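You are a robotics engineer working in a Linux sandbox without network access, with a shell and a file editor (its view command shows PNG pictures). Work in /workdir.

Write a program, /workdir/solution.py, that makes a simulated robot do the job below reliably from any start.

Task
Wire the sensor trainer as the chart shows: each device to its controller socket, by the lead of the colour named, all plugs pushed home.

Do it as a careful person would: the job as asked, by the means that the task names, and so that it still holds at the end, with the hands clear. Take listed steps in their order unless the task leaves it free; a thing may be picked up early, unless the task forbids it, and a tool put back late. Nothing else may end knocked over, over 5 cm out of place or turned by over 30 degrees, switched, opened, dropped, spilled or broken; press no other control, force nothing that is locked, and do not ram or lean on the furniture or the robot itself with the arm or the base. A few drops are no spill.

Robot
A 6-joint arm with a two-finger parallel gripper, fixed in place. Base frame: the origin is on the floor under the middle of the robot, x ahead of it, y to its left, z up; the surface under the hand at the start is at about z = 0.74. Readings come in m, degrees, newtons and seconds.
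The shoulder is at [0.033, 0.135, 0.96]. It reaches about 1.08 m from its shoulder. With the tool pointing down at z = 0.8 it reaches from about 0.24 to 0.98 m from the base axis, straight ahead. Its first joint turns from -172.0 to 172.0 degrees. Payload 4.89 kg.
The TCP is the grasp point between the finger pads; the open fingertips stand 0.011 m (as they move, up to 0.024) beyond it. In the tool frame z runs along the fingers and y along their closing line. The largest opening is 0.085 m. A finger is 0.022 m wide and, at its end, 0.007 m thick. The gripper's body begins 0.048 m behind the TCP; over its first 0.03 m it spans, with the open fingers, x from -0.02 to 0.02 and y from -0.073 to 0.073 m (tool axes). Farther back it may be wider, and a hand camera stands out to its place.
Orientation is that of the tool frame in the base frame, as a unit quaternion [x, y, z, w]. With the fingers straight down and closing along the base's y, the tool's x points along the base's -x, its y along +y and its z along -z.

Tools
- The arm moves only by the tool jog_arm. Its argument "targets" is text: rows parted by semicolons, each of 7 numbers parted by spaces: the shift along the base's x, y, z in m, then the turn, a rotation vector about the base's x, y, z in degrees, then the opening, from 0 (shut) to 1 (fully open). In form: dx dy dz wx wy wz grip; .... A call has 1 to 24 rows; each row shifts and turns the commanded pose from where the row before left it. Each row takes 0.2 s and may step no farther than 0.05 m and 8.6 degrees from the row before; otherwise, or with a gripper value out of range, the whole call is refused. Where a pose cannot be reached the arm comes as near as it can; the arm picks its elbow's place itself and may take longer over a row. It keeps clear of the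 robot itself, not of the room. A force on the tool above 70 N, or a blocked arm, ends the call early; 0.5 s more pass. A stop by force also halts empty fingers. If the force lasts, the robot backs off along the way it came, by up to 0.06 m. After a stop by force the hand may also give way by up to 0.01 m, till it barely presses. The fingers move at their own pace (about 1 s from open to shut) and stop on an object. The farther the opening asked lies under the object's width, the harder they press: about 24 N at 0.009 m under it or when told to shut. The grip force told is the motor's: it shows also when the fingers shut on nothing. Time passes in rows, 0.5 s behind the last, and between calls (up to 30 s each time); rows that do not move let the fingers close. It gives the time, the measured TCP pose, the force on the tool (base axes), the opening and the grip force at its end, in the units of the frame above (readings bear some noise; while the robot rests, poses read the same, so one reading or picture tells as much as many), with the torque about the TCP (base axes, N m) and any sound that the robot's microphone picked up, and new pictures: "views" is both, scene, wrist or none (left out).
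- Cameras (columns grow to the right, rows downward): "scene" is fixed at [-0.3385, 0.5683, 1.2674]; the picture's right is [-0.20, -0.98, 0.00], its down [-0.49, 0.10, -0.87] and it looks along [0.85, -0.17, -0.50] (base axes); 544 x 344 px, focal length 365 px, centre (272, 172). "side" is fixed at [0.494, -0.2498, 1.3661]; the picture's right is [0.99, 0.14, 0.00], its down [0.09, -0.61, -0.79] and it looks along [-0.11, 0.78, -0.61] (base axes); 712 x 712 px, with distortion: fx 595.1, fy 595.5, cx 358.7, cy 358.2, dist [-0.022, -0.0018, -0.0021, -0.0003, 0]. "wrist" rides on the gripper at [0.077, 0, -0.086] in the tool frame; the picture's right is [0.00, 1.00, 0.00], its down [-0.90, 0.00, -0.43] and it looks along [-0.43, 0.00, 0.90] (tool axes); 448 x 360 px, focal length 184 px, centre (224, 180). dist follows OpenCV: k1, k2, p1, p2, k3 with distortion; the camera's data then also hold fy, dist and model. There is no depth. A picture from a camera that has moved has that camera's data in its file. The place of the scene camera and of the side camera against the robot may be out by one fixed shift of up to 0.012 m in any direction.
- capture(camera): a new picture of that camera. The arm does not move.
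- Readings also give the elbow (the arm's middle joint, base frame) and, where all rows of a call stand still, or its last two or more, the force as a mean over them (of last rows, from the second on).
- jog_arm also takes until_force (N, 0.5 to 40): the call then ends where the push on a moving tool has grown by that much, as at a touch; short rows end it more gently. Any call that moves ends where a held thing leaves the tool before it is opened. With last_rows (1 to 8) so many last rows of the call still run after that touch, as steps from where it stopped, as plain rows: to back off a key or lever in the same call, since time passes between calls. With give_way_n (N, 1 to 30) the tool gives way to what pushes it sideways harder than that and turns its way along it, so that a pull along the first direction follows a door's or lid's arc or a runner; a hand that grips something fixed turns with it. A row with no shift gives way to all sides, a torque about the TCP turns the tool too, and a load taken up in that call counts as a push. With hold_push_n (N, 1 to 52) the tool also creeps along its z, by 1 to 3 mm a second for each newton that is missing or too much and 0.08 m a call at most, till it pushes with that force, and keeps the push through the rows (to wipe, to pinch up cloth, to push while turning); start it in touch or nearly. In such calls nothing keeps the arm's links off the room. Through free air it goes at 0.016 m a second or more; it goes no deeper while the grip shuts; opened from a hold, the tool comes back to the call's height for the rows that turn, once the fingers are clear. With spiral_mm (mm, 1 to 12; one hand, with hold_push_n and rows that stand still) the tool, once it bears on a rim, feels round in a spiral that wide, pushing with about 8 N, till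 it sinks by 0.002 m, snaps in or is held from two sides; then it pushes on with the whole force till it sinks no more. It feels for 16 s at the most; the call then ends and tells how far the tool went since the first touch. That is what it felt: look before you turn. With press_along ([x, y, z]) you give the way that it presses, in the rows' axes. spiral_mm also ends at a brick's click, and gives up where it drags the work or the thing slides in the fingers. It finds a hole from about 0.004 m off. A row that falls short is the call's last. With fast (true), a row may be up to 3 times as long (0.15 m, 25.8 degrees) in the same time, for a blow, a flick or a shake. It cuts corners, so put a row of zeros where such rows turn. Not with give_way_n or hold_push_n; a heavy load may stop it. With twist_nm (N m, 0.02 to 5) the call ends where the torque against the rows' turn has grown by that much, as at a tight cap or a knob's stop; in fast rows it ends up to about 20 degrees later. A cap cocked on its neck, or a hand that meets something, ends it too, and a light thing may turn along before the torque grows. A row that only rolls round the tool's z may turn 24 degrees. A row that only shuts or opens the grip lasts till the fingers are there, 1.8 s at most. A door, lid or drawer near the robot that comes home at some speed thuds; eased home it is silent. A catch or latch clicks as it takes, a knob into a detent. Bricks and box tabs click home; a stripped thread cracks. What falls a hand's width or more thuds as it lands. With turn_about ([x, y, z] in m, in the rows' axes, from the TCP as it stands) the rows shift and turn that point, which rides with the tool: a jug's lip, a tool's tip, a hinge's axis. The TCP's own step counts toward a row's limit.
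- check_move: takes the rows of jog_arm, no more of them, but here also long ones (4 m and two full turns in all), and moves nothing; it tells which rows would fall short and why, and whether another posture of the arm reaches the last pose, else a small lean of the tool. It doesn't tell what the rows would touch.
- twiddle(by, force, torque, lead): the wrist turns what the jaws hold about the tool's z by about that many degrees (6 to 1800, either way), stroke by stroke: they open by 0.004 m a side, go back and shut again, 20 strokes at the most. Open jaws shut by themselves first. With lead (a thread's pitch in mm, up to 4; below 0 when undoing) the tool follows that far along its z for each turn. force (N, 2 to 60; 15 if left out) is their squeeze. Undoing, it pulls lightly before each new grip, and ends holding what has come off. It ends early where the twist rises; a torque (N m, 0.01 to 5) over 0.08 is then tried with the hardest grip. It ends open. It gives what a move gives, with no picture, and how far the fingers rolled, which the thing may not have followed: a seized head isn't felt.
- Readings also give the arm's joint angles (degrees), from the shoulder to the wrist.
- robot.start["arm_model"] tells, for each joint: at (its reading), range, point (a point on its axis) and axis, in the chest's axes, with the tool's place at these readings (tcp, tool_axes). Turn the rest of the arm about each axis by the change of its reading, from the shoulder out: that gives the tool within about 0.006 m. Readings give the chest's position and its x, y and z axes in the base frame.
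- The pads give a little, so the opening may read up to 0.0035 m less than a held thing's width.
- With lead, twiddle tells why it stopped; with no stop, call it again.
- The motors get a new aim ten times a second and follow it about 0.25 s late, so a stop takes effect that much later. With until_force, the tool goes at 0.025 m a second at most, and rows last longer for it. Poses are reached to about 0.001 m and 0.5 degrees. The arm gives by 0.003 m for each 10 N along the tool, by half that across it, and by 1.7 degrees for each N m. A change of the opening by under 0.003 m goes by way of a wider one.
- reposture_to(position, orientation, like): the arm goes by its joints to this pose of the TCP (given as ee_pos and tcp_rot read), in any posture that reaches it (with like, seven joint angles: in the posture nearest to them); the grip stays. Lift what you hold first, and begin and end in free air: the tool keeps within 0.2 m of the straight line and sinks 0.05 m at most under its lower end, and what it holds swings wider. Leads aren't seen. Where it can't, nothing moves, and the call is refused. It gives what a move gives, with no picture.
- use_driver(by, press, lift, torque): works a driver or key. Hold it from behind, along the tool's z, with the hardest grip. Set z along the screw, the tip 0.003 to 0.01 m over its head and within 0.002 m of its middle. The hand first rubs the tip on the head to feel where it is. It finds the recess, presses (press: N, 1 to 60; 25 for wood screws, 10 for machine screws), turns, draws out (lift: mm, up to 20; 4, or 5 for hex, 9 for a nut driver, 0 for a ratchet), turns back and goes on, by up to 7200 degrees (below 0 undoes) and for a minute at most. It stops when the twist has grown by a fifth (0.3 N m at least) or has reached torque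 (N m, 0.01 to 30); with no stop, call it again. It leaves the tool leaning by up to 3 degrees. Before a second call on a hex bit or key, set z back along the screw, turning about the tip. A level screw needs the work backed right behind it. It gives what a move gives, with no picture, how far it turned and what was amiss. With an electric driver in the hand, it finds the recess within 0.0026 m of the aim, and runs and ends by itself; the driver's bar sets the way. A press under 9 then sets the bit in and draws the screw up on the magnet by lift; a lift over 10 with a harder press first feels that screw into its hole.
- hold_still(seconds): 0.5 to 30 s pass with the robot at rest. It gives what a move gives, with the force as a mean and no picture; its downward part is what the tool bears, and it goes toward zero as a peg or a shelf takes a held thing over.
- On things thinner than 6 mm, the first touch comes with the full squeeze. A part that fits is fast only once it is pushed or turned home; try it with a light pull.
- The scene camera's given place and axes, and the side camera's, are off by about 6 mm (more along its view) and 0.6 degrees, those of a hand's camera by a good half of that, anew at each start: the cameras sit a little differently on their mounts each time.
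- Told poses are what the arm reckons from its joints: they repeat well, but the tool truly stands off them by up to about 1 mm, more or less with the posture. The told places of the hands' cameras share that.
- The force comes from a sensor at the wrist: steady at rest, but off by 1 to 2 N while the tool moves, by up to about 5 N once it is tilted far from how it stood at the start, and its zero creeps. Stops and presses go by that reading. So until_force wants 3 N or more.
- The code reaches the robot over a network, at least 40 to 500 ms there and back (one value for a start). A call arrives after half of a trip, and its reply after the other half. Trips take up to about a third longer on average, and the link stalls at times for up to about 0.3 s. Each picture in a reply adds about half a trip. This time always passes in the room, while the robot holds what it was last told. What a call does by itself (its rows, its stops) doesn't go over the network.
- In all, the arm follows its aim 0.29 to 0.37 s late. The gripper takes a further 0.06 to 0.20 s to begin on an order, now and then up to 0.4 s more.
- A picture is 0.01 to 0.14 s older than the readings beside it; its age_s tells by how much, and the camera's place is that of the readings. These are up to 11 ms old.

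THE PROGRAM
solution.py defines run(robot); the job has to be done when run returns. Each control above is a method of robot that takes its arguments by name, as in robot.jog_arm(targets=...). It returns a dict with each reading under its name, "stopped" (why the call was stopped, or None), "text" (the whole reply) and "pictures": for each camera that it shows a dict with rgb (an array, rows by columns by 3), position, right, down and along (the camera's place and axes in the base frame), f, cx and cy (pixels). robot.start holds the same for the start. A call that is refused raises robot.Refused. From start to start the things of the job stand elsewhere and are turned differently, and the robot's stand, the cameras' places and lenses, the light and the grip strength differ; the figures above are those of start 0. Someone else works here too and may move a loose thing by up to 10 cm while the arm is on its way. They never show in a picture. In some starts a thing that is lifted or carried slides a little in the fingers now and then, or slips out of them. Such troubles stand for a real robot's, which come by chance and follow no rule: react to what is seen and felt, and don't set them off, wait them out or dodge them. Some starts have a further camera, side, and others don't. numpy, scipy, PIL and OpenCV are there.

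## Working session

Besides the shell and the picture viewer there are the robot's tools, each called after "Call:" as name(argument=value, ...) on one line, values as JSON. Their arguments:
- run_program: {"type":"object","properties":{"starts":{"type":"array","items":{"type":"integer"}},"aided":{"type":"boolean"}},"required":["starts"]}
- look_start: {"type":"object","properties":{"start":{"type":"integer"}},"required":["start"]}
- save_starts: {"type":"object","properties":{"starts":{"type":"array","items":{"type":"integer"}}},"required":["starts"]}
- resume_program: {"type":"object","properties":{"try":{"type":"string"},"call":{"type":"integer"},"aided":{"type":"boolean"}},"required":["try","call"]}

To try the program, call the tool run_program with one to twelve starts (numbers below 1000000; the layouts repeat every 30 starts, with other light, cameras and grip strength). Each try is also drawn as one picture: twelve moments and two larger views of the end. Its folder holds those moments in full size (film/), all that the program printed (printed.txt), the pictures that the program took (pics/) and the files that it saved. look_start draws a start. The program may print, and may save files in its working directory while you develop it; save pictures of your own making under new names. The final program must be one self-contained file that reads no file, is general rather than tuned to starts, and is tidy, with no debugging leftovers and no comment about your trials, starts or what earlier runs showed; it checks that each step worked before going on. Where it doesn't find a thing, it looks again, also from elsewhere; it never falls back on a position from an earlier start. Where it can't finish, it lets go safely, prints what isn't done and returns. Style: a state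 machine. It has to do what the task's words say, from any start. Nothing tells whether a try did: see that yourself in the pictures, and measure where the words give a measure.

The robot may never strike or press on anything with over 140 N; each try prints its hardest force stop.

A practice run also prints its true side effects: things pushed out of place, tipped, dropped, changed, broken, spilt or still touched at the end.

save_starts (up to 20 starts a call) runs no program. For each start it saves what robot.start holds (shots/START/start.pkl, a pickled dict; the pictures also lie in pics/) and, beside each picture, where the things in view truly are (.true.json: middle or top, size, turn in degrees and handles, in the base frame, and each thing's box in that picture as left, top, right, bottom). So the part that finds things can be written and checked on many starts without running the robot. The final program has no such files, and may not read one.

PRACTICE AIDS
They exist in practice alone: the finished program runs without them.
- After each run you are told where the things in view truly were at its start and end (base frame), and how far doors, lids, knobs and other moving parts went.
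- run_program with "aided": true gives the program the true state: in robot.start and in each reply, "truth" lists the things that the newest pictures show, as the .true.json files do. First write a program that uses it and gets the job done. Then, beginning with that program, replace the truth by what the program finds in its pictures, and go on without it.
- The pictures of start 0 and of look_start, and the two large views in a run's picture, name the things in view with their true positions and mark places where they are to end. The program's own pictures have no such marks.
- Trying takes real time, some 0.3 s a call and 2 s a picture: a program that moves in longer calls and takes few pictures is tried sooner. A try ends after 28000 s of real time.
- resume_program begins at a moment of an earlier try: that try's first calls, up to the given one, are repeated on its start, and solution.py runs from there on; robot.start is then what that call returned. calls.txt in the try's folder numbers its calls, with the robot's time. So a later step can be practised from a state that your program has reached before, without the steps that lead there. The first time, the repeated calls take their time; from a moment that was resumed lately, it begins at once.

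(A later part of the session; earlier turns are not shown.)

View /workdir/tmp/a.png

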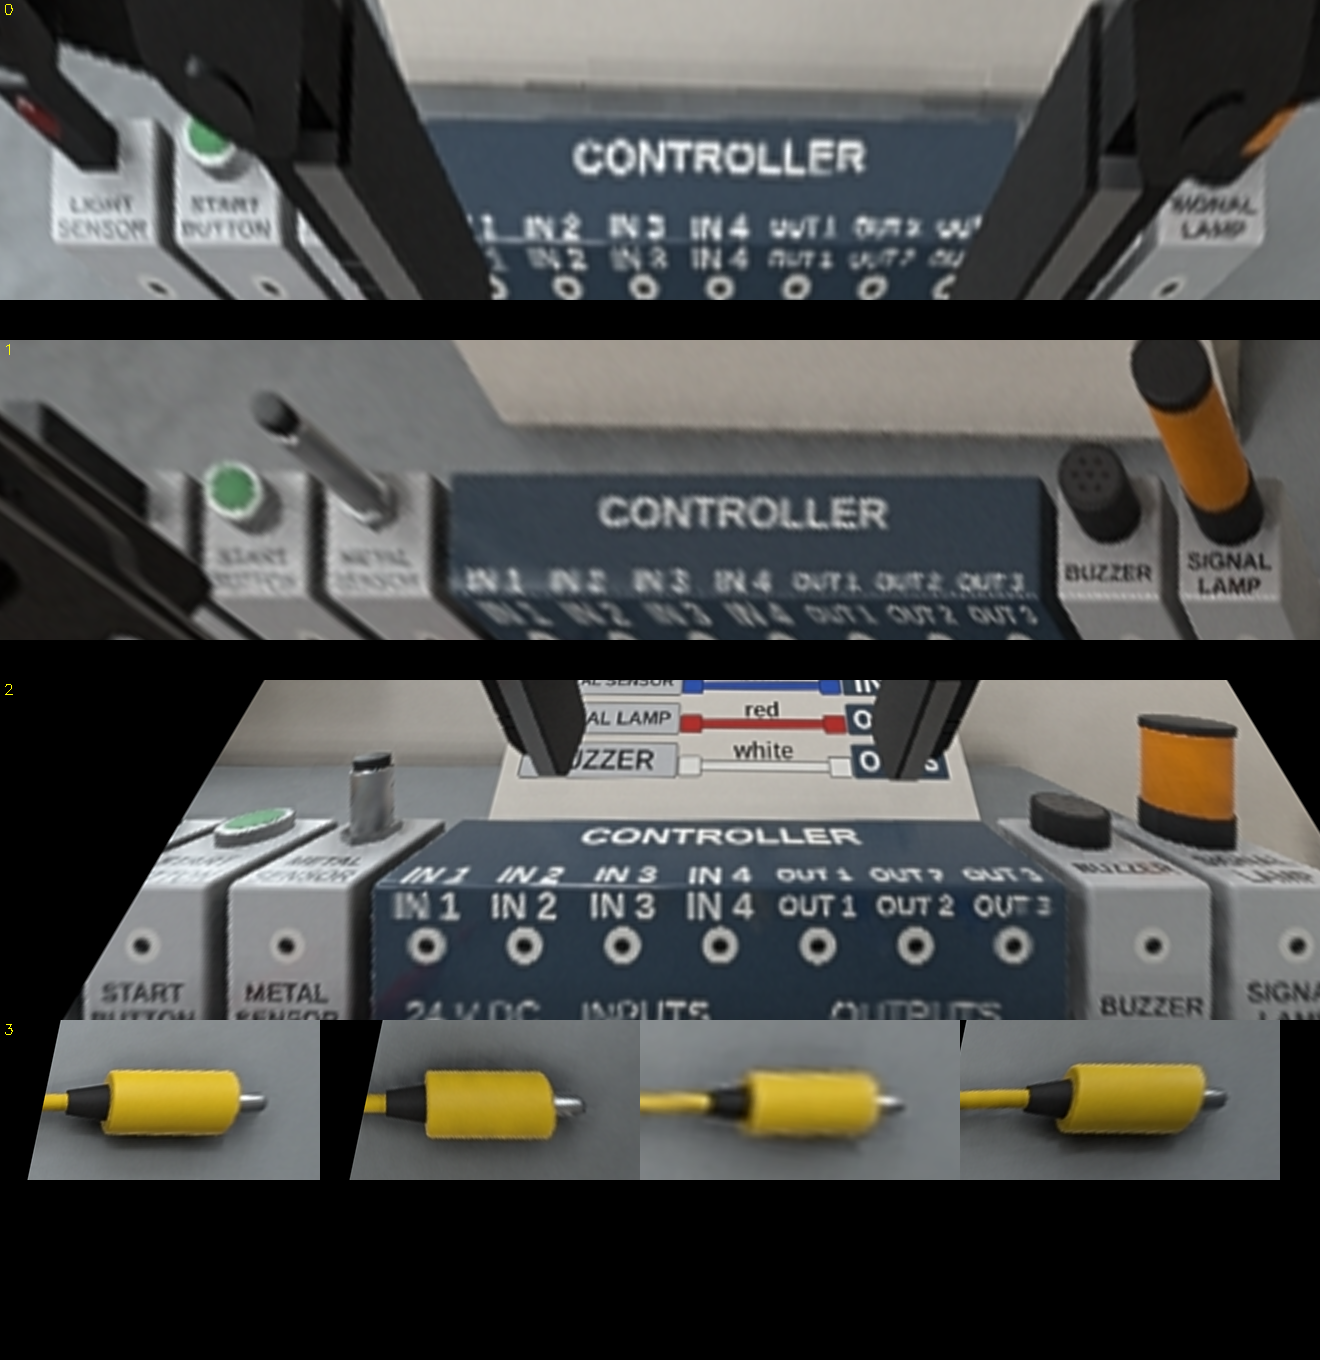

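```bash
cd /workdir; cat > dev/v1.py <<'E'
import cv2
import numpy as np
from scipy.optimize import least_squares
from scipy.spatial.transform import Rotation

UP = np.array([0.0, 0.0, 1.0])
BENCH_GUESS = 0.74
SOCKET_HEIGHT = 0.050
TRAINER_TOP = 0.077
SOCKETS = {
    "LIGHT SENSOR": -0.310, "START BUTTON": -0.248, "METAL SENSOR": -0.186,
    "IN 1": -0.126, "IN 2": -0.084, "IN 3": -0.042, "IN 4": 0.0,
    "OUT 1": 0.042, "OUT 2": 0.084, "OUT 3": 0.126,
    "BUZZER": 0.186, "SIGNAL LAMP": 0.248,
}


def heading(yaw):
    """Level unit vector at `yaw` degrees."""
    return np.array([np.cos(np.radians(yaw)), np.sin(np.radians(yaw)), 0.0])


def ramp(x, low, high):
    """0 at `low`, 1 at `high`, straight in between."""
    return np.clip((x - low) / (high - low), 0.0, 1.0)


class View:
    """A picture with its camera; `mount` corrects the camera's told place."""

    def __init__(self, picture, mount=np.zeros(6)):
        self.picture = picture
        self.rgb = picture["rgb"].astype(np.float32)
        told = np.array([picture["right"], picture["down"], picture["along"]], float)
        self.position = np.asarray(picture["position"]) + mount[:3] @ told
        self.axes = Rotation.from_rotvec(mount[3:]).as_matrix().T @ told
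        self.focal = np.array([picture["f"], picture.get("fy", picture["f"])])
        self.centre = np.array([picture["cx"], picture["cy"]]) - 0.5
        self.dist = picture.get("dist")

    def project(self, points):
        local = (points - self.position) @ self.axes.T
        xy = local[..., :2] / np.maximum(local[..., 2:], 1e-3)
        if self.dist is not None:
            k1, k2, p1, p2, k3 = self.dist
            x, y = xy[..., 0], xy[..., 1]
            r2 = np.minimum(x * x + y * y, 2.0)
            gain = 1 + r2 * (k1 + r2 * (k2 + r2 * k3))
            xy = np.stack([x * gain + 2 * p1 * x * y + p2 * (r2 + 2 * x * x),
                           y * gain + 2 * p2 * x * y + p1 * (r2 + 2 * y * y)], -1)
        return xy * self.focal + self.centre

    def sample(self, image, points, outside=0.0):
        """Values of `image` where the points are seen."""
        return sample(image, self.project(points), outside)


def sample(image, pixels, outside=0.0):
    flat = np.clip(pixels.reshape(-1, 2), -9, 9999).astype(np.float32)
    count = len(flat)
    flat = np.resize(flat, (count // 1024 + 1, 1024, 2))
    values = cv2.remap(image, flat, None, cv2.INTER_LINEAR, borderValue=(outside,) * 3)
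    return values.reshape((-1,) + image.shape[2:])[:count].reshape(pixels.shape[:-1] + image.shape[2:])


def grey_balanced(rgb):
    """The picture scaled so that its dull, bright parts are about (1, 1, 1)."""
    pixels = rgb.reshape(-1, 3)[::7]
    level = pixels.mean(1)
    return rgb / np.median(pixels[level >= np.median(level)], axis=0)


def trainer_maps(view):
    r, g, b = np.moveaxis(grey_balanced(cv2.GaussianBlur(view.rgb, (0, 0), 0.8)), -1, 0)
    blueness = (b - r) / (b + r + 0.05)
    navy = (ramp(blueness, 0.10, 0.18) * ramp(b, 0.9, 0.7) * ramp(b, 0.12, 0.2)
            * ramp((g - r) / (np.abs(b - r) + 0.01), 0.25, 0.35))
    orange = ramp(-blueness, 0.3, 0.45) * ramp(g / (r + 0.01), 0.35, 0.45) * ramp(g / (r + 0.01), 0.8, 0.7)
    pale = ramp(g, 0.45, 0.7) * ramp(np.abs(blueness), 0.16, 0.1)
    return np.dstack([navy, orange, pale]).astype(np.float32)


def trainer_pattern():
    """Points (right, deep, high) on the trainer, and weights for navy, orange and pale there."""
    rows = []
    for s in np.linspace(-0.143, 0.143, 15):
        for deep, high in ((0.0, 0.013), (0.0, 0.037), (0.022, TRAINER_TOP), (0.055, TRAINER_TOP)):
            rows.append((s, deep, high, 1 / 60, 0, 0))
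        for deep, high in ((-0.012, 0.0), (0.07, TRAINER_TOP)):
            rows.append((s, deep, high, -1 / 60, 0, 0))
    for s in (-0.310, -0.248, -0.186, 0.186, 0.248):
        for side in (-0.018, 0.018):
            for deep, high in ((0.0, 0.04), (0.0, 0.065), (0.008, TRAINER_TOP)):
                rows.append((s + side, deep, high, -1 / 60, 0, 1 / 100))
    for high in (0.10, 0.11, 0.12):
        rows.append((0.248, 0.04, high, 0, 0.1, 0))
    rows = np.array(rows)
    return rows[:, :3], rows[:, 3:]


def search_trainer(views, bench):
    """Rough (x, y, yaw) of the trainer's front from its colours, and how well it matches."""
    maps = [trainer_maps(view) for view in views]
    pattern, weights = trainer_pattern()

    def best_of(poses):
        turn = np.radians(poses[:, 2:])
        cos, sin = np.cos(turn), np.sin(turn)
        points = np.stack([poses[:, :1] + pattern[:, 0] * sin + pattern[:, 1] * cos,
                           poses[:, 1:2] - pattern[:, 0] * cos + pattern[:, 1] * sin,
                           bench + pattern[:, 2] + 0 * turn], -1)
        scores = sum((view.sample(m, points) * weights).sum((1, 2)) for view, m in zip(views, maps))
        return poses[np.argmax(scores)], scores.max() / len(views)

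    axis = np.arange(-1.2, 1.2, 0.015)
    cells = np.stack(np.meshgrid(axis, axis, [bench + SOCKET_HEIGHT]), -1).reshape(-1, 3)
    cells = cells[np.abs(np.hypot(cells[:, 0], cells[:, 1]) - 0.75) < 0.42]
    navy = sum(view.sample(cv2.blur(m[..., 0], (7, 7)), cells) for view, m in zip(views, maps))
    cells = cells[np.argsort(-navy)[:500]]
    outward = np.degrees(np.arctan2(cells[:, 1], cells[:, 0]))
    pose, score = best_of(np.concatenate([np.column_stack([cells[:, :2], outward + turn])
                                          for turn in range(-72, 73, 6)]))
    steps = np.stack(np.meshgrid(*[np.arange(-4, 5)] * 3), -1).reshape(-1, 3)
    for size in (0.006, 0.002):
        pose, score = best_of(pose + steps * [size, size, size * 250])
    return pose, score
E
cat > tmp/t1.py <<'E'
import sys,pickle,json,time; sys.path.insert(0,'dev')
from v1 import *
for i in range(30):
    s=pickle.load(open(f'shots/{i}/start.pkl','rb'));P=s['pictures']
    o=[]
    t=time.time()
    for cams in (['side'],['scene'],['wrist'],['scene','wrist']):
        p,sc=search_trainer([View(P[c]) for c in cams],0.74)
        if cams==['side']: ref=p; o.append('%s %.2f r=%.2f rel=%.0f'%(np.round(p,3),sc,np.hypot(*p[:2]),p[2]-np.degrees(np.arctan2(p[1],p[0]))))
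        else: o.append('%s %.2f'%(np.round((p-ref)*[1000,1000,1]).astype(int),sc))
    print(i,' | '.join(o),'%.1f'%(time.time()-t))
E
python3 tmp/t1.py
```

```text
0 [ 0.55   0.502 44.863] 1.44 r=0.74 rel=2 | [ 5 19  1] 1.31 | [-6 17  0] 1.15 | [-2 15  0] 1.09 1.5
1 [  0.508  -0.521 -45.83 ] 1.46 r=0.73 rel=-0 | [  2 -26   2] 1.10 | [ 19 -26   1] 0.65 | [  7 -27   1] 0.79 1.3
2 [ 0.842 -0.066 -0.086] 1.44 r=0.84 rel=4 | [20 30  1] 0.72 | [ 9 -6 -4] 0.75 | [ 9 -6 -4] 0.55 1.3
3 [ 0.737 -0.079  0.174] 1.51 r=0.74 rel=6 | [-4 33  1] 1.02 | [ -6 154  71] 0.44 | [-6 31 -1] 0.65 1.3
4 [ 0.744 -0.16   0.19 ] 1.10 r=0.76 rel=12 | [-5 17  0] 0.90 | [ 42 -75 -40] 0.41 | [-5 27  2] 0.56 1.3
5 [ 0.836 -0.079 -0.102] 1.45 r=0.84 rel=5 | [13  6  2] 0.77 | [11 34  1] 0.89 | [11 34  1] 0.81 1.4
6 [ 0.692 -0.143  0.43 ] 1.29 r=0.71 rel=12 | [  6 -16  -1] 1.05 | [ 11 -20  -3] 0.67 | [  7 -20  -1] 0.83 1.6
7 [  0.519  -0.55  -45.307] 1.47 r=0.76 rel=1 | [-17  19   0] 1.12 | [-15   4  -1] 0.66 | [-19  16   1] 0.85 1.4
8 [ 0.756 -0.176 -0.496] 1.17 r=0.78 rel=13 | [-8 67  0] 0.88 | [-10  29   1] 0.57 | [-10  67   0] 0.68 1.4
9 [ 0.75  -0.176  0.004] 1.16 r=0.77 rel=13 | [ 4 11  1] 1.00 | [0 3 1] 0.77 | [ 2 11  0] 0.87 1.5
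10 [ 0.802 -0.112 -0.427] 1.19 r=0.81 rel=8 | [-13 -12   1] 1.19 | [-5  1  0] 1.06 | [-9 -9  1] 1.06 1.4
11 [ 0.847 -0.114 -1.489] 0.92 r=0.85 rel=6 | [-14  -9   2] 1.20 | [  0 -12   2] 0.95 | [ -2 -12   2] 0.93 1.5
12 [ 0.838 -0.071 -1.602] 0.98 r=0.84 rel=3 | [15 11  3] 1.03 | [-19 140  74] 0.50 | [13  4  1] 0.68 1.3
13 [ 0.855 -0.06  -0.514] 1.32 r=0.86 rel=4 | [-19  14   1] 1.12 | [-15 -11  -1] 0.90 | [-17   0   1] 0.96 1.5
14 [ 0.748 -0.13  -0.59 ] 1.31 r=0.76 rel=9 | [ 0 57  1] 0.99 | [11 15  1] 0.62 | [13 46  0] 0.75 1.5
15 [ 0.797 -0.133  0.362] 1.00 r=0.81 rel=10 | [26 -9 -1] 0.89 | [-6 43  0] 0.82 | [-4 41  0] 0.73 1.6
16 [ 0.902 -0.078 -0.211] 1.02 r=0.91 rel=5 | [2 7 0] 1.11 | [-14 147  76] 0.47 | [4 9 0] 0.80 1.5
17 [ 0.797 -0.033  0.26 ] 1.34 r=0.80 rel=3 | [-10 -15   0] 1.04 | [ -4 -35  -1] 1.04 | [ -4 -32  -1] 0.97 1.4
18 [ 0.892 -0.081 -0.264] 1.06 r=0.90 rel=5 | [ 4 40  1] 0.92 | [ 1 21 -3] 0.86 | [ 2 26  0] 0.83 1.4
19 [ 0.75  -0.058 -0.074] 1.25 r=0.75 rel=4 | [ -2 -27  -1] 0.78 | [-126  -86   37] 0.62 | [-4 -5  0] 0.72 1.4
20 [ 0.89  -0.131 -0.031] 1.12 r=0.90 rel=8 | [-20  52   1] 1.04 | [10  7 -1] 0.78 | [-18  50   2] 0.74 1.4
21 [ 0.857 -0.118 -2.489] 0.86 r=0.87 rel=5 | [-32   0   3] 1.16 | [ -54 -105  -74] 0.55 | [-32   0   3] 0.88 1.4
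22 [ 0.754 -0.066 -0.074] 1.22 r=0.76 rel=5 | [-19 -18   0] 1.12 | [-37  96  77] 0.51 | [-17   1   1] 0.70 1.5
23 [ 0.699 -0.032 -0.437] 1.17 r=0.70 rel=2 | [-13  38   0] 1.00 | [-4 15  0] 1.02 | [-3 30 -1] 0.93 1.4
24 [ 0.579  0.544 43.709] 0.97 r=0.79 rel=0 | [-33  16   3] 1.14 | [ 2 17  2] 1.01 | [ 1 14  3] 0.90 1.5
25 [ 0.746 -0.135  0.296] 1.06 r=0.76 rel=11 | [-4 23  0] 1.17 | [ 0 13  2] 0.80 | [ 0 15  2] 0.94 1.5
26 [ 0.711 -0.068  0.135] 1.36 r=0.71 rel=6 | [-49  71  -1] 0.90 | [ 2 -1 -2] 0.64 | [-23   6   0] 0.63 1.4
27 [ 0.697 -0.013  0.281] 1.31 r=0.70 rel=1 | [4 0 1] 1.20 | [-2 -1  2] 0.76 | [ 4 18 -2] 0.96 1.5
28 [ 0.694  0.044 -0.03 ] 1.49 r=0.70 rel=-4 | [  0 -25  -1] 1.08 | [  7 -12   0] 0.98 | [  7 -11   0] 0.93 1.3
29 [ 0.806 -0.127 -1.462] 0.79 r=0.82 rel=7 | [-21  33   3] 1.18 | [-31 -89 -73] 0.42 | [-15  18   2] 0.75 1.5
```

```bash
cd /workdir; python3 - <<'E'
s=open('dev/v1.py').read()
s=s.replace("""    for size in (0.006, 0.002):
""","""    for size in (0.008, 0.008, 0.004, 0.002):
""")
s+='''

class Trainer:
    """The trainer's frame: to the right along its front, deep into it, high above the bench."""

    def __init__(self, x, y, yaw, bench):
        self.origin = np.array([x, y, bench])
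        self.yaw = yaw
        self.bench = bench
        self.inward = heading(yaw)
        self.right = heading(yaw - 90)
        self.axes = np.array([self.right, self.inward, UP])

    def point(self, right, deep, high):
        return self.origin + np.stack(np.broadcast_arrays(right, deep, high), -1) @ self.axes

    def local(self, point):
        return (point - self.origin) @ self.axes.T

    def socket(self, name):
        return self.point(SOCKETS[name], 0.0, SOCKET_HEIGHT)


def peak(scores):
    """Place (column, row) and height of the maximum, finer than a cell; None at the border."""
    row, col = np.unravel_index(np.argmax(scores), scores.shape)
    if not (0 < row < scores.shape[0] - 1 and 0 < col < scores.shape[1] - 1):
        return None, 0.0

    def offset(a, b, c):
        return (c - a) / (2 * (2 * b - a - c) + 1e-9)

    return (np.array([col + offset(*scores[row, col - 1:col + 2]),
                      row + offset(*scores[row - 1:row + 2, col])]), scores[row, col])


def find_sockets(view, trainer, reach):
    """Pixels of the empty sockets (dark hole in a light ring) within `reach` of their places."""
    cell, half = 0.00025, 27
    radius = np.hypot(*np.meshgrid(*[np.arange(-half, half + 1) * cell] * 2))
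    ring = cv2.GaussianBlur((radius > 0.0032).astype(np.float32), (0, 0), 3.2)
    mask = (radius < 0.0065).astype(np.float32)
    span = int(reach / cell)
    grid = np.arange(-span - half, span + half + 1) * cell
    grey = grey_balanced(view.rgb).mean(2).astype(np.float32)
    found = {}
    for name, right in SOCKETS.items():
        patch = view.sample(grey, trainer.point(right + grid, 0.0, SOCKET_HEIGHT - grid[:, None]))
        scores = np.nan_to_num(cv2.matchTemplate(patch, ring, cv2.TM_CCOEFF_NORMED, mask=mask),
                               posinf=0.0, neginf=0.0)
        contrast = cv2.matchTemplate(patch, mask * (ring - ring[mask > 0].mean()), cv2.TM_CCORR)
        contrast /= (mask * (ring - ring[mask > 0].mean()) ** 2).sum()
        place, score = peak(scores * (contrast > 0.25))
        if score > 0.93:
            shift = (place - span) * cell
            found[name] = view.project(trainer.point(right + shift[0], 0.0, SOCKET_HEIGHT - shift[1]))
    return found


def fit_trainer(sightings, trainer, bench_doubt):
    """Trainer pose and camera mount that best explain the sockets seen; also the pixel misfit."""
    def misfit(x):
        model = Trainer(*x[:4])
        errors = []
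        for picture, found in sightings:
            view = View(picture, x[4:])
            errors += [view.project(model.socket(name)) - pixel for name, pixel in found.items()]
        return np.concatenate([np.ravel(errors), x[4:7] / 0.01, x[7:] / 0.02,
                               [0.3 * (x[3] - trainer.bench) / bench_doubt]])

    guess = np.concatenate([trainer.origin[:2], [trainer.yaw, trainer.bench], np.zeros(6)])
    fit = least_squares(misfit, guess, loss="soft_l1", f_scale=0.4,
                        x_scale=[1e-3, 1e-3, 0.1] + [1e-3] * 7)
    return Trainer(*fit.x[:4]), fit.x[4:], np.median(np.abs(fit.fun[:-7]))


CAMERA_ON_TOOL = np.array([0.077, 0.0, -0.086])
FULL_OPENING = 0.085


def tool_axes(yaw, tilt):
    """Tool frame with the fingers down, leaning by `tilt` toward `yaw`, the camera behind."""
    z = heading(yaw) * np.sin(np.radians(tilt)) - UP * np.cos(np.radians(tilt))
    y = heading(yaw + 90)
    return np.column_stack([np.cross(y, z), y, z])


def wrap(angle):
    return (angle + 180.0) % 360.0 - 180.0


class Arm:
    """Moves the hand through poses (place, yaw, tilt) and keeps track of the commanded one."""

    def __init__(self, robot):
        self.robot = robot
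        self.reading = robot.start
        self.opening = min(self.reading["width"], FULL_OPENING)
        self.place, self.axes = self.tcp, self.measured_axes

    @property
    def tcp(self):
        return np.array(self.reading["ee_pos"])

    @property
    def measured_axes(self):
        return Rotation.from_quat(self.reading["tcp_rot"]).as_matrix()

    @property
    def force(self):
        return np.array(self.reading.get("mean force") or self.reading["ft_force"])

    @property
    def angles(self):
        yaw = np.degrees(np.arctan2(-self.axes[0, 1], self.axes[1, 1]))
        return yaw, np.degrees(np.arctan2(self.axes[:, 2] @ heading(yaw), -self.axes[2, 2]))

    def move(self, *poses, opening=None, step=0.045, rest=0, look=False, **options):
        """Go through the poses in turn; True if nothing stopped the arm."""
        if opening is not None:
            self.opening = opening
        place, (yaw, tilt) = self.place, self.angles
        path = []
        for pose in poses:
            goal, goal_yaw, goal_tilt = pose if isinstance(pose, tuple) else (pose, yaw, tilt)
            outward = np.degrees(np.arctan2(*(place + goal)[1::-1]))
            turn = np.array([wrap(goal_yaw - outward) - wrap(yaw - outward), goal_tilt - tilt])
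            count = int(max(np.linalg.norm(goal - place) / step, np.linalg.norm(turn) / 8.0)) + 1
            for part in np.arange(1, count + 1) / count:
                path.append((place + part * (goal - place), tool_axes(*((yaw, tilt) + part * turn))))
            place, yaw, tilt = goal, goal_yaw, goal_tilt
        path += [path[-1] if path else (self.place, self.axes)] * rest
        while path:
            chunk, path = path[:24], path[24:]
            rows = []
            for place, axes in chunk:
                turn = Rotation.from_matrix(axes @ self.axes.T).as_rotvec(degrees=True)
                rows.append(" ".join(f"{v:.6f}" for v in (*(place - self.place), *turn,
                                                          self.opening / FULL_OPENING)))
                self.place, self.axes = place, axes
            if look and not path:
                options["views"] = "wrist"
            self.reading = self.robot.jog_arm(targets=";".join(rows), **options)
            if self.reading["stopped"]:
                self.place = self.tcp
                if Rotation.from_matrix(self.axes @ self.measured_axes.T).magnitude() > 0.015:
                    self.axes = self.measured_axes
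                return False
        return True

    def picture(self):
        if "wrist" not in self.reading["pictures"]:
            self.reading = {**self.reading, "pictures": self.robot.capture(camera="wrist")["pictures"]}
        return self.reading["pictures"]["wrist"]


def camera_pose(trainer, right, deep, high, turn, tilt):
    """The hand pose that puts its camera at this place by the trainer."""
    yaw = trainer.yaw + turn
    return trainer.point(right, deep, high) - tool_axes(yaw, tilt) @ CAMERA_ON_TOOL, yaw, tilt
'''
open('dev/v1.py','w').write(s)
E
cat > dev/logtail.py <<'E'


class _Logged:
    def __init__(self, robot):
        self._r = robot; self.start = robot.start; self.Refused = robot.Refused; self.log = [("start", {}, robot.start)]
    def __getattr__(self, name):
        import time
        f = getattr(self._r, name)
        def g(**k):
            t = time.time(); r = f(**k); self.log.append((name, k, r))
            if "ee_pos" in r:
                print("   #%d %s t=%.1f" % (len(self.log) - 1, name, r["t"]), r["ee_pos"], "F", r.get("mean force") or r["ft_force"], "w", r["width"], {a: b for a, b in k.items() if a != "targets"}, (r["stopped"] or "")[:70], r.get("heard", ""), "real %.1f" % (time.time() - t))
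            return r
        return g

_run = run
def run(robot):
    import pickle
    L = _Logged(robot)
    try:
        _run(L)
    finally:
        pickle.dump(L.log, open("log.pkl", "wb"))
E
cat > dev/exp1.py <<'E'

CHART = {"yellow": ("LIGHT SENSOR", "IN 2"), "green": ("START BUTTON", "IN 4"), "blue": ("METAL SENSOR", "IN 1"), "red": ("OUT 1", "SIGNAL LAMP"), "white": ("OUT 3", "BUZZER")}
def run(robot):
    arm = Arm(robot)
    pose, score = search_trainer([View(robot.start["pictures"]["scene"])], BENCH_GUESS)
    tr = Trainer(*pose, BENCH_GUESS); print(pose, score)
    p = camera_pose(tr, -0.03, -0.23, 0.27, 0, 30)
    arm.move(p, rest=1, look=True)
    pose, score = search_trainer([View(arm.picture())], BENCH_GUESS)
    tr = Trainer(*pose, BENCH_GUESS); print(pose, score)
    S = [(arm.picture(), find_sockets(View(arm.picture()), tr, 0.016))]
    tr, mount, e = fit_trainer(S, tr, 0.0005); print(len(S[0][1]), tr.origin, tr.yaw, mount, e)
    for v in [(-0.16, -0.14, 0.17, -30, 30), (0.10, -0.14, 0.17, 30, 30), (0, -0.12, 0.24, 0, 0)]:
        arm.move(camera_pose(tr, *v), rest=1, look=True)
        S.append((arm.picture(), find_sockets(View(arm.picture(), mount), tr, 0.008)))
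        tr, mount, e = fit_trainer(S, tr, 0.003); print(len(S[-1][1]), tr.origin, tr.yaw, np.round(mount*1000,2), e)
    T = 15
    def plugs(colour):
        return [x for x in arm.reading["truth"] if x["name"] == colour + " plug"]
    for colour in ["yellow", "green", "blue", "red", "white"]:
        free = list(CHART[colour])
        for k in range(2):
            for right in (-0.18, 0.14):
                arm.move(camera_pose(tr, right, -0.15, 0.32, 0, -10), opening=0.085, rest=1, look=True)
                if right < 0: P = plugs(colour)
                else: P += [x for x in plugs(colour) if x not in P]
            P = [x for x in P if x["centre"][2] < 0.775]
            print(colour, [(np.round(tr.local(np.array(x["centre"])), 3), round(wrap(x["yaw"] + 90 - tr.yaw)), x["tilt"]) for x in P])
            if not P: break
            P.sort(key=lambda x: tr.local(np.array(x["centre"]))[0])
            if k == 0:
                o = [(abs(tr.local(np.array(x["centre"]))[0] - SOCKETS[n]), i) for i, (x, n) in enumerate(zip(P, free))]
                i = min(o)[1] if len(P) == 2 else 0
                pl, name = P[i], free.pop(i)
            else:
                pl, name = P[0], free.pop()
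            c = np.array(pl["centre"]); yaw = pl["yaw"] + 90
            g = c - heading(yaw) * 0.006; g[2] = 0.7665
            arm.move((g + UP * 0.12 - heading(yaw) * 0.0, yaw, T), g + UP * 0.05, opening=0.03, rest=1, look=True)
            arm.move(g + UP * 0.012, step=0.03)
            arm.move(g - UP * 0.002, until_force=4, step=0.005)
            arm.move(arm.place + UP * 0.001)
            arm.move(opening=0.0, rest=1, look=True)
            z0 = arm.place[2]
            s = tr.socket(name); goal = s - tr.inward * 0.05; goal[2] = z0 + 0.0425
            up = arm.place - tr.inward * max(0, 0.06 + tr.local(arm.place)[1]) + UP * 0.075
            arm.move(arm.place + UP * 0.02, up, (goal + UP * 0.033 - tr.inward * 0.01, tr.yaw, T), goal, step=0.025, rest=1, look=True)
            print("   held", [(np.round(tr.local(np.array(x["centre"])) - tr.local(s), 4), round(wrap(x["yaw"] + 90 - tr.yaw)), x["tilt"]) for x in plugs(colour)], arm.place - arm.tcp)
            arm.move(goal + tr.inward * 0.015)
            arm.move(goal + tr.inward * 0.036, step=0.002, until_force=16, look=True)
            print("   pushed", np.round(tr.local(arm.tcp) - tr.local(s), 4), arm.reading.get("heard"))
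            arm.move(opening=0.028, rest=1)
            arm.move(arm.place + UP * 0.04 - tr.inward * 0.01, arm.place + UP * 0.1 - tr.inward * 0.05)
    arm.move(camera_pose(tr, -0.03, -0.23, 0.27, 0, 30), opening=0.085, rest=1, look=True)
    arm.move(camera_pose(tr, -0.03, -0.15, 0.35, 0, -10), rest=1, look=True)
E
cat dev/v1.py dev/exp1.py dev/logtail.py > solution.py
```

```text
(no output)
```

Call:
run_program(starts=[0,3,25,20], aided=true)

```text
start 0: the program ran to its end; ended at 264 s after 127 calls; force stops 0; side effects: none; picture: runs/006_start0/film.png
truly, at the start (base frame, m): yellow lead middle [0.391, 0.345, 0.743]; yellow plug middle [0.431, 0.462, 0.747], turned -35.0 degrees; yellow plug middle [0.487, 0.422, 0.747], turned -35.0 degrees; green lead middle [0.101, 0.566, 0.743]; green plug middle [0.206, 0.629, 0.747], turned -75.0 degrees; green plug middle [0.224, 0.564, 0.747], turned -75.0 degrees; blue lead middle [0.486, 0.284, 0.743]; blue plug middle [0.545, 0.393, 0.747], turned -44.0 degrees; blue plug middle [0.593, 0.345, 0.747], turned -45.0 degrees; red lead middle [0.316, 0.538, 0.743]; red plug middle [0.366, 0.651, 0.747], turned -40.0 degrees; red plug middle [0.418, 0.607, 0.747], turned -40.0 degrees; white lead middle [0.526, 0.144, 0.743]; white plug middle [0.535, 0.266, 0.747], turned -20.0 degrees; white plug middle [0.598, 0.243, 0.747], turned -20.0 degrees
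truly, at the end (base frame, m): yellow lead middle [0.341, 0.596, 0.77]; yellow plug middle [0.315, 0.724, 0.79], turned -44.0 degrees; yellow plug middle [0.474, 0.565, 0.79], turned -47.0 degrees; green lead middle [0.376, 0.52, 0.766]; green plug middle [0.356, 0.675, 0.791], turned -41.0 degrees; green plug middle [0.534, 0.505, 0.79], turned -45.0 degrees; blue lead middle [0.392, 0.512, 0.766]; blue plug middle [0.401, 0.634, 0.79], turned -42.0 degrees; blue plug middle [0.445, 0.594, 0.79], turned -45.0 degrees; red lead middle [0.536, 0.41, 0.776]; red plug middle [0.708, 0.33, 0.789], turned -47.0 degrees; red plug middle [0.373, 0.552, 0.762], turned 46.0 degrees; white lead middle [0.56, 0.316, 0.766]; white plug middle [0.623, 0.416, 0.79], turned -45.0 degrees; white plug middle [0.665, 0.374, 0.79], turned -45.0 degrees; wiring chart middle [0.739, 0.696, 0.873], turned -46.0 degrees
148 {'views': 'wrist'}   real 7.9
   held [(array([ 0.0001, -0.043 , -0.0005]), 0, 90), (array([ 0.1154, -0.1426, -0.0435]), -37, 90)] [-6.96115244e-04 -1.75790113e-04  1.00000000e-04]
   #110 jog_arm t=229.3 [0.6093, 0.4028, 0.809] F [0.3, -0.2, -0.1] w 0.0148 {}   real 2.4
   #111 jog_arm t=232.2 [0.6182, 0.412, 0.809] F [-0.4, -1.0, 1.5] w 0.0148 {'until_force': 16, 'views': 'wrist'} stopped in row 11: the force on the tool changed by as much as was ask snap real 6.4
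   pushed [ 0.0002 -0.0217  0.0185] snap
   #112 jog_arm t=233.9 [0.6185, 0.4119, 0.809] F [-0.83, 0.04, 0.61] w 0.0276 {}   real 2.2
   #113 jog_arm t=235.3 [0.5832, 0.376, 0.9083] F [0.0, 0.1, 0.8] w 0.0276 {}   real 1.2
   #114 jog_arm t=237.9 [0.3538, 0.5806, 0.9618] F [0.4, -0.2, 0.7] w 0.0852 {'views': 'wrist'}   real 2.8
   #115 jog_arm t=240.8 [0.5807, 0.3541, 0.9622] F [0.0, -0.3, 0.7] w 0.0852 {'views': 'wrist'}   real 2.6
white [(array([ 0.245, -0.142,  0.007]), -44, 90)]
   #116 jog_arm t=243.7 [0.6117, 0.2424, 0.8165] F [0.2, 0.2, 1.9] w 0.0304 {'views': 'wrist'}   real 3.1
   #117 jog_arm t=245.0 [0.6116, 0.2424, 0.7786] F [0.1, 0.8, 1.6] w 0.0304 {}   real 1.0
   #118 jog_arm t=246.7 [0.6117, 0.2423, 0.7655] F [0.1, 0.7, 1.8] w 0.0304 {'until_force': 4} stopped in row 3: the force on the tool changed by as much as was aske  real 1.3
   #119 jog_arm t=247.7 [0.6116, 0.2422, 0.7664] F [0.0, 0.4, 1.0] w 0.0304 {}   real 0.7
   #120 jog_arm t=249.4 [0.6117, 0.2422, 0.7664] F [0.23, 0.36, 1.39] w 0.014 {'views': 'wrist'}   real 2.3
   #121 jog_arm t=252.9 [0.6401, 0.3498, 0.8085] F [0.4, -0.5, 0.2] w 0.014 {'views': 'wrist'}   real 7.3
   held [(array([-0.0592, -0.0154, -0.0005]), 0, 90), (array([-0.0005, -0.0444, -0.0015]), 0, 90)] [ 0.00029129 -0.00014116  0.0005    ]
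   #122 jog_arm t=254.0 [0.6504, 0.3605, 0.8087] F [0.0, -0.2, 0.4] w 0.014 {}   real 1.8
   #123 jog_arm t=257.0 [0.6615, 0.37, 0.8095] F [-0.5, -0.9, 0.1] w 0.014 {'until_force': 16, 'views': 'wrist'} stopped in row 11: the force on the tool changed by as much as was ask snap real 6.2
   pushed [ 0.0005 -0.0207  0.019 ] snap
   #124 jog_arm t=258.6 [0.6613, 0.3702, 0.8087] F [-0.13, -0.32, 0.41] w 0.028 {}   real 1.6
   #125 jog_arm t=260.0 [0.6259, 0.3346, 0.9089] F [0.1, 0.2, 0.0] w 0.028 {}   real 1.0
   #126 jog_arm t=262.2 [0.4379, 0.4528, 0.9739] F [0.1, 0.5, -0.1] w 0.0852 {'views': 'wrist'}   real 1.9
   #127 jog_arm t=264.3 [0.46, 0.4753, 0.9913] F [0.2, -0.2, 0.5] w 0.0852 {'views': 'wrist'}   real 1.7

start 3: the program ran to its end; ended at 269 s after 126 calls; force stops 0; side effects: none; picture: runs/006_start3/film.png
truly, at the start (base frame, m): yellow lead middle [0.583, -0.137, 0.745]; yellow plug middle [0.697, -0.1, 0.747], turned -85.0 degrees; yellow plug middle [0.702, -0.168, 0.747], turned -85.0 degrees; green lead middle [0.577, 0.233, 0.743]; green plug middle [0.699, 0.247, 0.747], turned -100.0 degrees; green plug middle [0.687, 0.18, 0.747], turned -100.0 degrees; blue lead middle [0.53, -0.033, 0.743]; blue plug middle [0.652, -0.049, 0.747], turned -113.0 degrees; blue plug middle [0.626, -0.111, 0.747], turned -113.0 degrees; red lead middle [0.579, 0.063, 0.743]; red plug middle [0.694, 0.107, 0.747], turned -85.0 degrees; red plug middle [0.7, 0.039, 0.747], turned -85.0 degrees; white lead middle [0.498, -0.173, 0.743]; white plug middle [0.621, -0.163, 0.747], turned -101.0 degrees; white plug middle [0.607, -0.23, 0.747], turned -101.0 degrees
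truly, at the end (base frame, m): yellow lead middle [0.701, -0.18, 0.766]; yellow plug middle [0.605, -0.145, 0.747], turned -52.0 degrees; yellow plug middle [0.738, -0.321, 0.748], turned -157.0 degrees; green lead middle [0.678, -0.166, 0.781]; green plug middle [0.733, -0.071, 0.79], turned -86.0 degrees; green plug middle [0.734, -0.164, 0.754], turned 69.0 degrees; blue lead middle [0.685, -0.083, 0.785]; blue plug middle [0.615, -0.052, 0.747], turned -145.0 degrees; blue plug middle [0.732, 0.054, 0.789], turned -84.0 degrees; red lead middle [0.714, -0.202, 0.786]; red plug middle [0.734, -0.114, 0.79], turned -84.0 degrees; red plug middle [0.735, -0.317, 0.79], turned -90.0 degrees; white lead middle [0.618, -0.227, 0.765]; white plug middle [0.731, -0.194, 0.79], turned -93.0 degrees; white plug middle [0.735, -0.256, 0.79], turned -90.0 degrees; wiring chart middle [0.973, 0.056, 0.873], turned -98.0 degrees
st'}   real 8.9
   held [(array([-0.0977, -0.1239, -0.0432]), 26, 90), (array([-0.0005, -0.0461, -0.0022]), -1, 90)] [ 0.00083219 -0.00059578  0.0003    ]
   #109 jog_arm t=235.1 [0.7157, -0.2561, 0.8086] F [0.8, 0.8, 0.0] w 0.0144 {}   real 3.3
   #110 jog_arm t=238.2 [0.7299, -0.2555, 0.8097] F [-1.2, 0.6, 1.6] w 0.0144 {'until_force': 16, 'views': 'wrist'} stopped in row 11: the force on the tool changed by as much as was ask snap real 11.3
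   pushed [-0.0009 -0.0212  0.0195] snap
   #111 jog_arm t=239.8 [0.7304, -0.2565, 0.8088] F [0.12, 0.99, 0.45] w 0.0281 {}   real 2.0
   #112 jog_arm t=241.3 [0.6795, -0.2559, 0.9083] F [0.5, 1.1, 0.0] w 0.0281 {}   real 1.3
   #113 jog_arm t=244.1 [0.6608, 0.109, 0.961] F [-0.8, -0.2, -0.1] w 0.0851 {'views': 'wrist'}   real 2.8
   #114 jog_arm t=247.0 [0.662, -0.2115, 0.9606] F [-0.7, 0.0, -0.1] w 0.0851 {'views': 'wrist'}   real 2.6
white [(array([ 0.083, -0.123,  0.007]), 33, 90)]
   #115 jog_arm t=249.7 [0.6229, -0.1576, 0.8153] F [0.5, 0.5, 0.2] w 0.0304 {'views': 'wrist'}   real 3.9
   #116 jog_arm t=251.2 [0.6232, -0.1575, 0.7777] F [0.7, 1.1, 1.5] w 0.0304 {}   real 5.3
   #117 jog_arm t=252.7 [0.6232, -0.1575, 0.7696] F [0.7, 1.0, 1.8] w 0.0304 {'until_force': 4} stopped in row 3: the force on the tool changed by as much as was aske  real 8.1
   #118 jog_arm t=253.8 [0.6231, -0.1575, 0.7702] F [0.5, 1.1, 1.3] w 0.0304 {}   real 5.1
   #119 jog_arm t=255.4 [0.6231, -0.1576, 0.7714] F [0.78, 0.59, 2.08] w 0.014 {'views': 'wrist'}   real 8.8
   #120 jog_arm t=258.8 [0.701, -0.1968, 0.8128] F [0.0, 1.7, 0.3] w 0.014 {'views': 'wrist'}   real 20.1
   held [(array([ 0.0005, -0.039 , -0.0012]), -2, 94), (array([ 0.0596, -0.0161, -0.0002]), 0, 91)] [-7.72689764e-06  3.04054766e-04  3.00000000e-04]
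   #121 jog_arm t=260.0 [0.7156, -0.1954, 0.8123] F [-2.9, 2.7, -0.5] w 0.014 {}   real 6.4
   #122 jog_arm t=262.2 [0.7207, -0.1957, 0.8123] F [0.5, 2.6, -0.5] w 0.014 {'until_force': 16, 'views': 'wrist'} stopped in row 7: the force on the tool changed by as much as was aske  real 9.7
   pushed [-0.0007 -0.0303  0.0221] None
   #123 jog_arm t=263.8 [0.7209, -0.1961, 0.8128] F [0.93, 1.4, -0.14] w 0.0275 {}   real 5.6
   #124 jog_arm t=265.2 [0.67, -0.1964, 0.9121] F [0.4, 0.9, -0.6] w 0.0275 {}   real 5.5
   #125 jog_arm t=267.1 [0.6304, -0.0412, 0.9746] F [1.2, 1.1, -0.5] w 0.0851 {'views': 'wrist'}   real 2.0
   #126 jog_arm t=269.2 [0.6615, -0.0415, 0.9926] F [-0.3, -0.5, 0.0] w 0.0851 {'views': 'wrist'}   real 2.1

start 25: the program ran to its end; ended at 277 s after 127 calls; force stops 0; side effects: none; picture: runs/006_start25/film.png
truly, at the start (base frame, m): yellow lead middle [0.566, -0.151, 0.745]; yellow plug middle [0.648, -0.063, 0.747], turned -57.0 degrees; yellow plug middle [0.685, -0.12, 0.747], turned -57.0 degrees; green lead middle [0.541, 0.233, 0.743]; green plug middle [0.664, 0.225, 0.747], turned -110.0 degrees; green plug middle [0.641, 0.161, 0.747], turned -110.0 degrees; blue lead middle [0.59, -0.143, 0.743]; blue plug middle [0.707, -0.183, 0.747], turned -125.0 degrees; blue plug middle [0.668, -0.239, 0.747], turned -125.0 degrees; red lead middle [0.527, 0.038, 0.743]; red plug middle [0.648, 0.058, 0.747], turned -97.0 degrees; red plug middle [0.64, -0.009, 0.747], turned -97.0 degrees; white lead middle [0.426, -0.26, 0.738]; white plug middle [0.542, -0.22, 0.747], turned -86.0 degrees; white plug middle [0.546, -0.287, 0.747], turned -86.0 degrees
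truly, at the end (base frame, m): yellow lead middle [0.676, -0.211, 0.747]; yellow plug middle [0.73, -0.012, 0.747], turned -34.0 degrees; yellow plug middle [0.732, -0.404, 0.749], turned -135.0 degrees; green lead middle [0.713, -0.328, 0.756]; green plug middle [0.671, -0.219, 0.752], turned -126.0 degrees; green plug middle [0.742, -0.237, 0.747], turned -178.0 degrees; blue lead middle [0.696, -0.318, 0.751]; blue plug middle [0.736, -0.185, 0.747], turned -30.0 degrees; blue plug middle [0.724, -0.238, 0.747], turned -11.0 degrees; red lead middle [0.658, -0.241, 0.752]; red plug middle [0.734, -0.164, 0.79], turned -84.0 degrees; red plug middle [0.701, -0.175, 0.747], turned 119.0 degrees; white lead middle [0.62, -0.281, 0.768]; white plug middle [0.735, -0.246, 0.79], turned -90.0 degrees; white plug middle [0.735, -0.306, 0.79], turned -90.0 degrees; wiring chart middle [1.007, -0.023, 0.873], turned -87.0 degrees
rist'}   real 7.2
   held [(array([-0.1007, -0.2025, -0.0431]), 59, 90), (array([-0.0007, -0.0455, -0.0011]), 0, 90)] [-0.00030615 -0.00037128 -0.0003    ]
   #110 jog_arm t=238.6 [0.7156, -0.3069, 0.8091] F [0.0, -0.6, 0.4] w 0.014 {}   real 2.0
   #111 jog_arm t=241.9 [0.731, -0.3061, 0.8107] F [-1.8, 0.3, 2.8] w 0.014 {'until_force': 16, 'views': 'wrist'} stopped in row 11: the force on the tool changed by as much as was ask snap real 6.5
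   pushed [-0.0006 -0.0195  0.0206] snap
   #112 jog_arm t=243.5 [0.7308, -0.3069, 0.8088] F [0.02, -0.26, 1.16] w 0.0276 {}   real 1.3
   #113 jog_arm t=245.0 [0.6812, -0.3059, 0.9094] F [0.7, -0.7, 0.5] w 0.0276 {}   real 0.9
   #114 jog_arm t=247.9 [0.6609, 0.0596, 0.9601] F [0.0, 0.1, 0.3] w 0.0853 {'views': 'wrist'}   real 2.3
   #115 jog_arm t=250.7 [0.6612, -0.2609, 0.9607] F [0.2, 0.4, 0.2] w 0.0853 {'views': 'wrist'}   real 2.2
white [(array([ 0.082, -0.201,  0.007]), 69, 90)]
   #116 jog_arm t=254.3 [0.546, -0.209, 0.8146] F [-0.2, 0.0, 0.9] w 0.0296 {'views': 'wrist'}   real 2.7
   #117 jog_arm t=255.7 [0.5463, -0.2091, 0.7762] F [0.0, 0.2, 0.9] w 0.0296 {}   real 1.0
   #118 jog_arm t=257.3 [0.5464, -0.2092, 0.7659] F [-0.4, -0.2, 1.9] w 0.0296 {'until_force': 4} stopped in row 3: the force on the tool changed by as much as was aske  real 1.1
   #119 jog_arm t=258.4 [0.5466, -0.2092, 0.7667] F [-0.3, 0.0, 1.1] w 0.0296 {}   real 0.8
   #120 jog_arm t=260.1 [0.5466, -0.2093, 0.7668] F [-0.3, -0.02, 1.04] w 0.014 {'views': 'wrist'}   real 2.3
   #121 jog_arm t=264.3 [0.7004, -0.2463, 0.8092] F [0.1, -0.3, 0.5] w 0.014 {'views': 'wrist'}   real 8.6
   held [(array([-0.0007, -0.0435, -0.0011]), 0, 90), (array([ 0.0593, -0.0155, -0.0001]), 0, 90)] [ 8.91528798e-05 -3.71283888e-04  2.00000000e-04]
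   #122 jog_arm t=265.5 [0.7148, -0.2467, 0.8095] F [0.2, -0.4, 0.6] w 0.014 {}   real 1.9
   #123 jog_arm t=268.5 [0.7286, -0.246, 0.81] F [-3.7, 2.0, 2.7] w 0.014 {'until_force': 16, 'views': 'wrist'} stopped in row 11: the force on the tool changed by as much as was ask snap real 6.4
   pushed [-0.0007 -0.0219  0.0199] snap
   #124 jog_arm t=270.6 [0.7286, -0.2458, 0.81] F [-0.34, -0.23, 0.61] w 0.0276 {}   real 1.9
   #125 jog_arm t=272.0 [0.679, -0.2467, 0.9091] F [0.2, -0.4, 0.4] w 0.0276 {}   real 1.1
   #126 jog_arm t=273.9 [0.6301, -0.0917, 0.9734] F [0.1, -0.7, 0.7] w 0.0853 {'views': 'wrist'}   real 2.1
   #127 jog_arm t=276.3 [0.6613, -0.0913, 0.9917] F [0.0, 0.0, 0.4] w 0.0853 {'views': 'wrist'}   real 2.6

start 20: the program ran to its end; ended at 256 s after 126 calls; force stops 0; side effects: none; picture: runs/006_start20/film.png
truly, at the start (base frame, m): yellow lead middle [0.727, -0.15, 0.743]; yellow plug middle [0.815, -0.064, 0.747], turned -62.0 degrees; yellow plug middle [0.848, -0.124, 0.747], turned -62.0 degrees; green lead middle [0.692, 0.235, 0.743]; green plug middle [0.814, 0.223, 0.747], turned -112.0 degrees; green plug middle [0.789, 0.16, 0.747], turned -112.0 degrees; blue lead middle [0.734, -0.251, 0.743]; blue plug middle [0.833, -0.177, 0.747], turned -69.0 degrees; blue plug middle [0.857, -0.241, 0.747], turned -69.0 degrees; red lead middle [0.749, 0.018, 0.743]; red plug middle [0.86, 0.071, 0.747], turned -81.0 degrees; red plug middle [0.871, 0.004, 0.747], turned -81.0 degrees; white lead middle [0.697, -0.362, 0.743]; white plug middle [0.818, -0.34, 0.747], turned -95.0 degrees; white plug middle [0.812, -0.407, 0.747], turned -95.0 degrees
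truly, at the end (base frame, m): yellow lead middle [0.748, 0.014, 0.749]; yellow plug middle [0.833, -0.13, 0.747], turned 35.0 degrees; yellow plug middle [0.849, 0.122, 0.748], turned 98.0 degrees; green lead middle [0.811, -0.016, 0.777]; green plug middle [0.883, 0.126, 0.79], turned -85.0 degrees; green plug middle [0.884, -0.12, 0.789], turned -88.0 degrees; blue lead middle [0.81, -0.156, 0.761]; blue plug middle [0.853, -0.356, 0.747], turned 22.0 degrees; blue plug middle [0.881, 0.006, 0.788], turned -87.0 degrees; red lead middle [0.804, -0.079, 0.759]; red plug middle [0.885, -0.162, 0.79], turned -90.0 degrees; red plug middle [0.884, -0.006, 0.747], turned -32.0 degrees; white lead middle [0.77, -0.272, 0.767]; white plug middle [0.885, -0.246, 0.79], turned -90.0 degrees; white plug middle [0.885, -0.306, 0.79], turned -90.0 degrees; wiring chart middle [1.12, 0.019, 0.873], turned -80.0 degrees
76] F [-0.5, 0.4, -0.2] w 0.0149 {'views': 'wrist'}   real 6.9
   held [(array([ 0.0002, -0.0441,  0.    ]), 0, 90), (array([ 0.1612, -0.085 , -0.043 ]), -26, 90)] [-9.83342810e-05  2.75547728e-04  3.00000000e-04]
   #109 jog_arm t=222.0 [0.8632, -0.2462, 0.8075] F [-0.8, 0.3, -0.5] w 0.0149 {}   real 1.8
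   #110 jog_arm t=225.2 [0.8786, -0.2465, 0.8081] F [-1.9, 1.1, -0.9] w 0.0149 {'until_force': 16, 'views': 'wrist'} stopped in row 11: the force on the tool changed by as much as was ask snap real 6.9
   pushed [-0.0004 -0.0195  0.0181] snap
   #111 jog_arm t=226.7 [0.8793, -0.2473, 0.8077] F [-0.98, 0.49, -0.33] w 0.0283 {}   real 1.6
   #112 jog_arm t=228.1 [0.8294, -0.2461, 0.9076] F [-0.7, 0.0, -0.1] w 0.0283 {}   real 1.0
   #113 jog_arm t=230.5 [0.8096, 0.0595, 0.9621] F [0.4, -0.2, 0.1] w 0.0852 {'views': 'wrist'}   real 2.2
   #114 jog_arm t=233.2 [0.8093, -0.2613, 0.9616] F [-0.3, 0.3, 0.5] w 0.0852 {'views': 'wrist'}   real 2.3
white [(array([ 0.287, -0.085,  0.007]), -29, 90)]
   #115 jog_arm t=235.7 [0.8092, -0.4054, 0.8162] F [-0.1, 0.2, 0.6] w 0.0295 {'views': 'wrist'}   real 2.2
   #116 jog_arm t=236.9 [0.8089, -0.4053, 0.7784] F [-0.3, -0.1, 0.8] w 0.0295 {}   real 1.2
   #117 jog_arm t=238.4 [0.8087, -0.4052, 0.7647] F [-0.3, 0.2, 0.7] w 0.0295 {'until_force': 4}   real 1.1
   #118 jog_arm t=239.5 [0.8087, -0.4051, 0.7647] F [-0.4, 0.3, 0.5] w 0.0295 {}   real 0.8
   #119 jog_arm t=241.1 [0.8085, -0.4053, 0.7652] F [-0.51, 0.32, 0.88] w 0.0139 {'views': 'wrist'}   real 2.5
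   #120 jog_arm t=244.4 [0.8491, -0.3066, 0.8076] F [-0.4, 0.1, 0.0] w 0.0139 {'views': 'wrist'}   real 6.6
   held [(array([-0.0609, -0.0131,  0.    ]), 0, 90), (array([-0.0008, -0.0441, -0.001 ]), -1, 90)] [-0.00104927 -0.00022443  0.0004    ]
   #121 jog_arm t=245.5 [0.864, -0.3063, 0.8067] F [-0.7, 0.4, -0.3] w 0.0139 {}   real 1.6
   #122 jog_arm t=248.6 [0.8794, -0.3063, 0.8084] F [-2.2, 1.0, 1.6] w 0.0139 {'until_force': 16, 'views': 'wrist'} stopped in row 11: the force on the tool changed by as much as was ask snap real 5.5
   pushed [-0.0006 -0.0187  0.0184] snap
   #123 jog_arm t=250.1 [0.8797, -0.3071, 0.8071] F [-0.74, 0.57, 0.23] w 0.0276 {}   real 1.5
   #124 jog_arm t=251.5 [0.83, -0.3067, 0.9073] F [-0.2, 0.0, -0.3] w 0.0276 {}   real 0.9
   #125 jog_arm t=253.7 [0.7778, -0.0913, 0.9734] F [-0.9, 0.1, -0.8] w 0.0852 {'views': 'wrist'}   real 1.9
   #126 jog_arm t=256.0 [0.8091, -0.0911, 0.9914] F [0.0, -0.2, 0.1] w 0.0852 {'views': 'wrist'}   real 2.0
```

```bash
cd /workdir; ls runs
```

```text
002_start1
004_start0
005_start0
006_start0
006_start20
006_start25
006_start3
```

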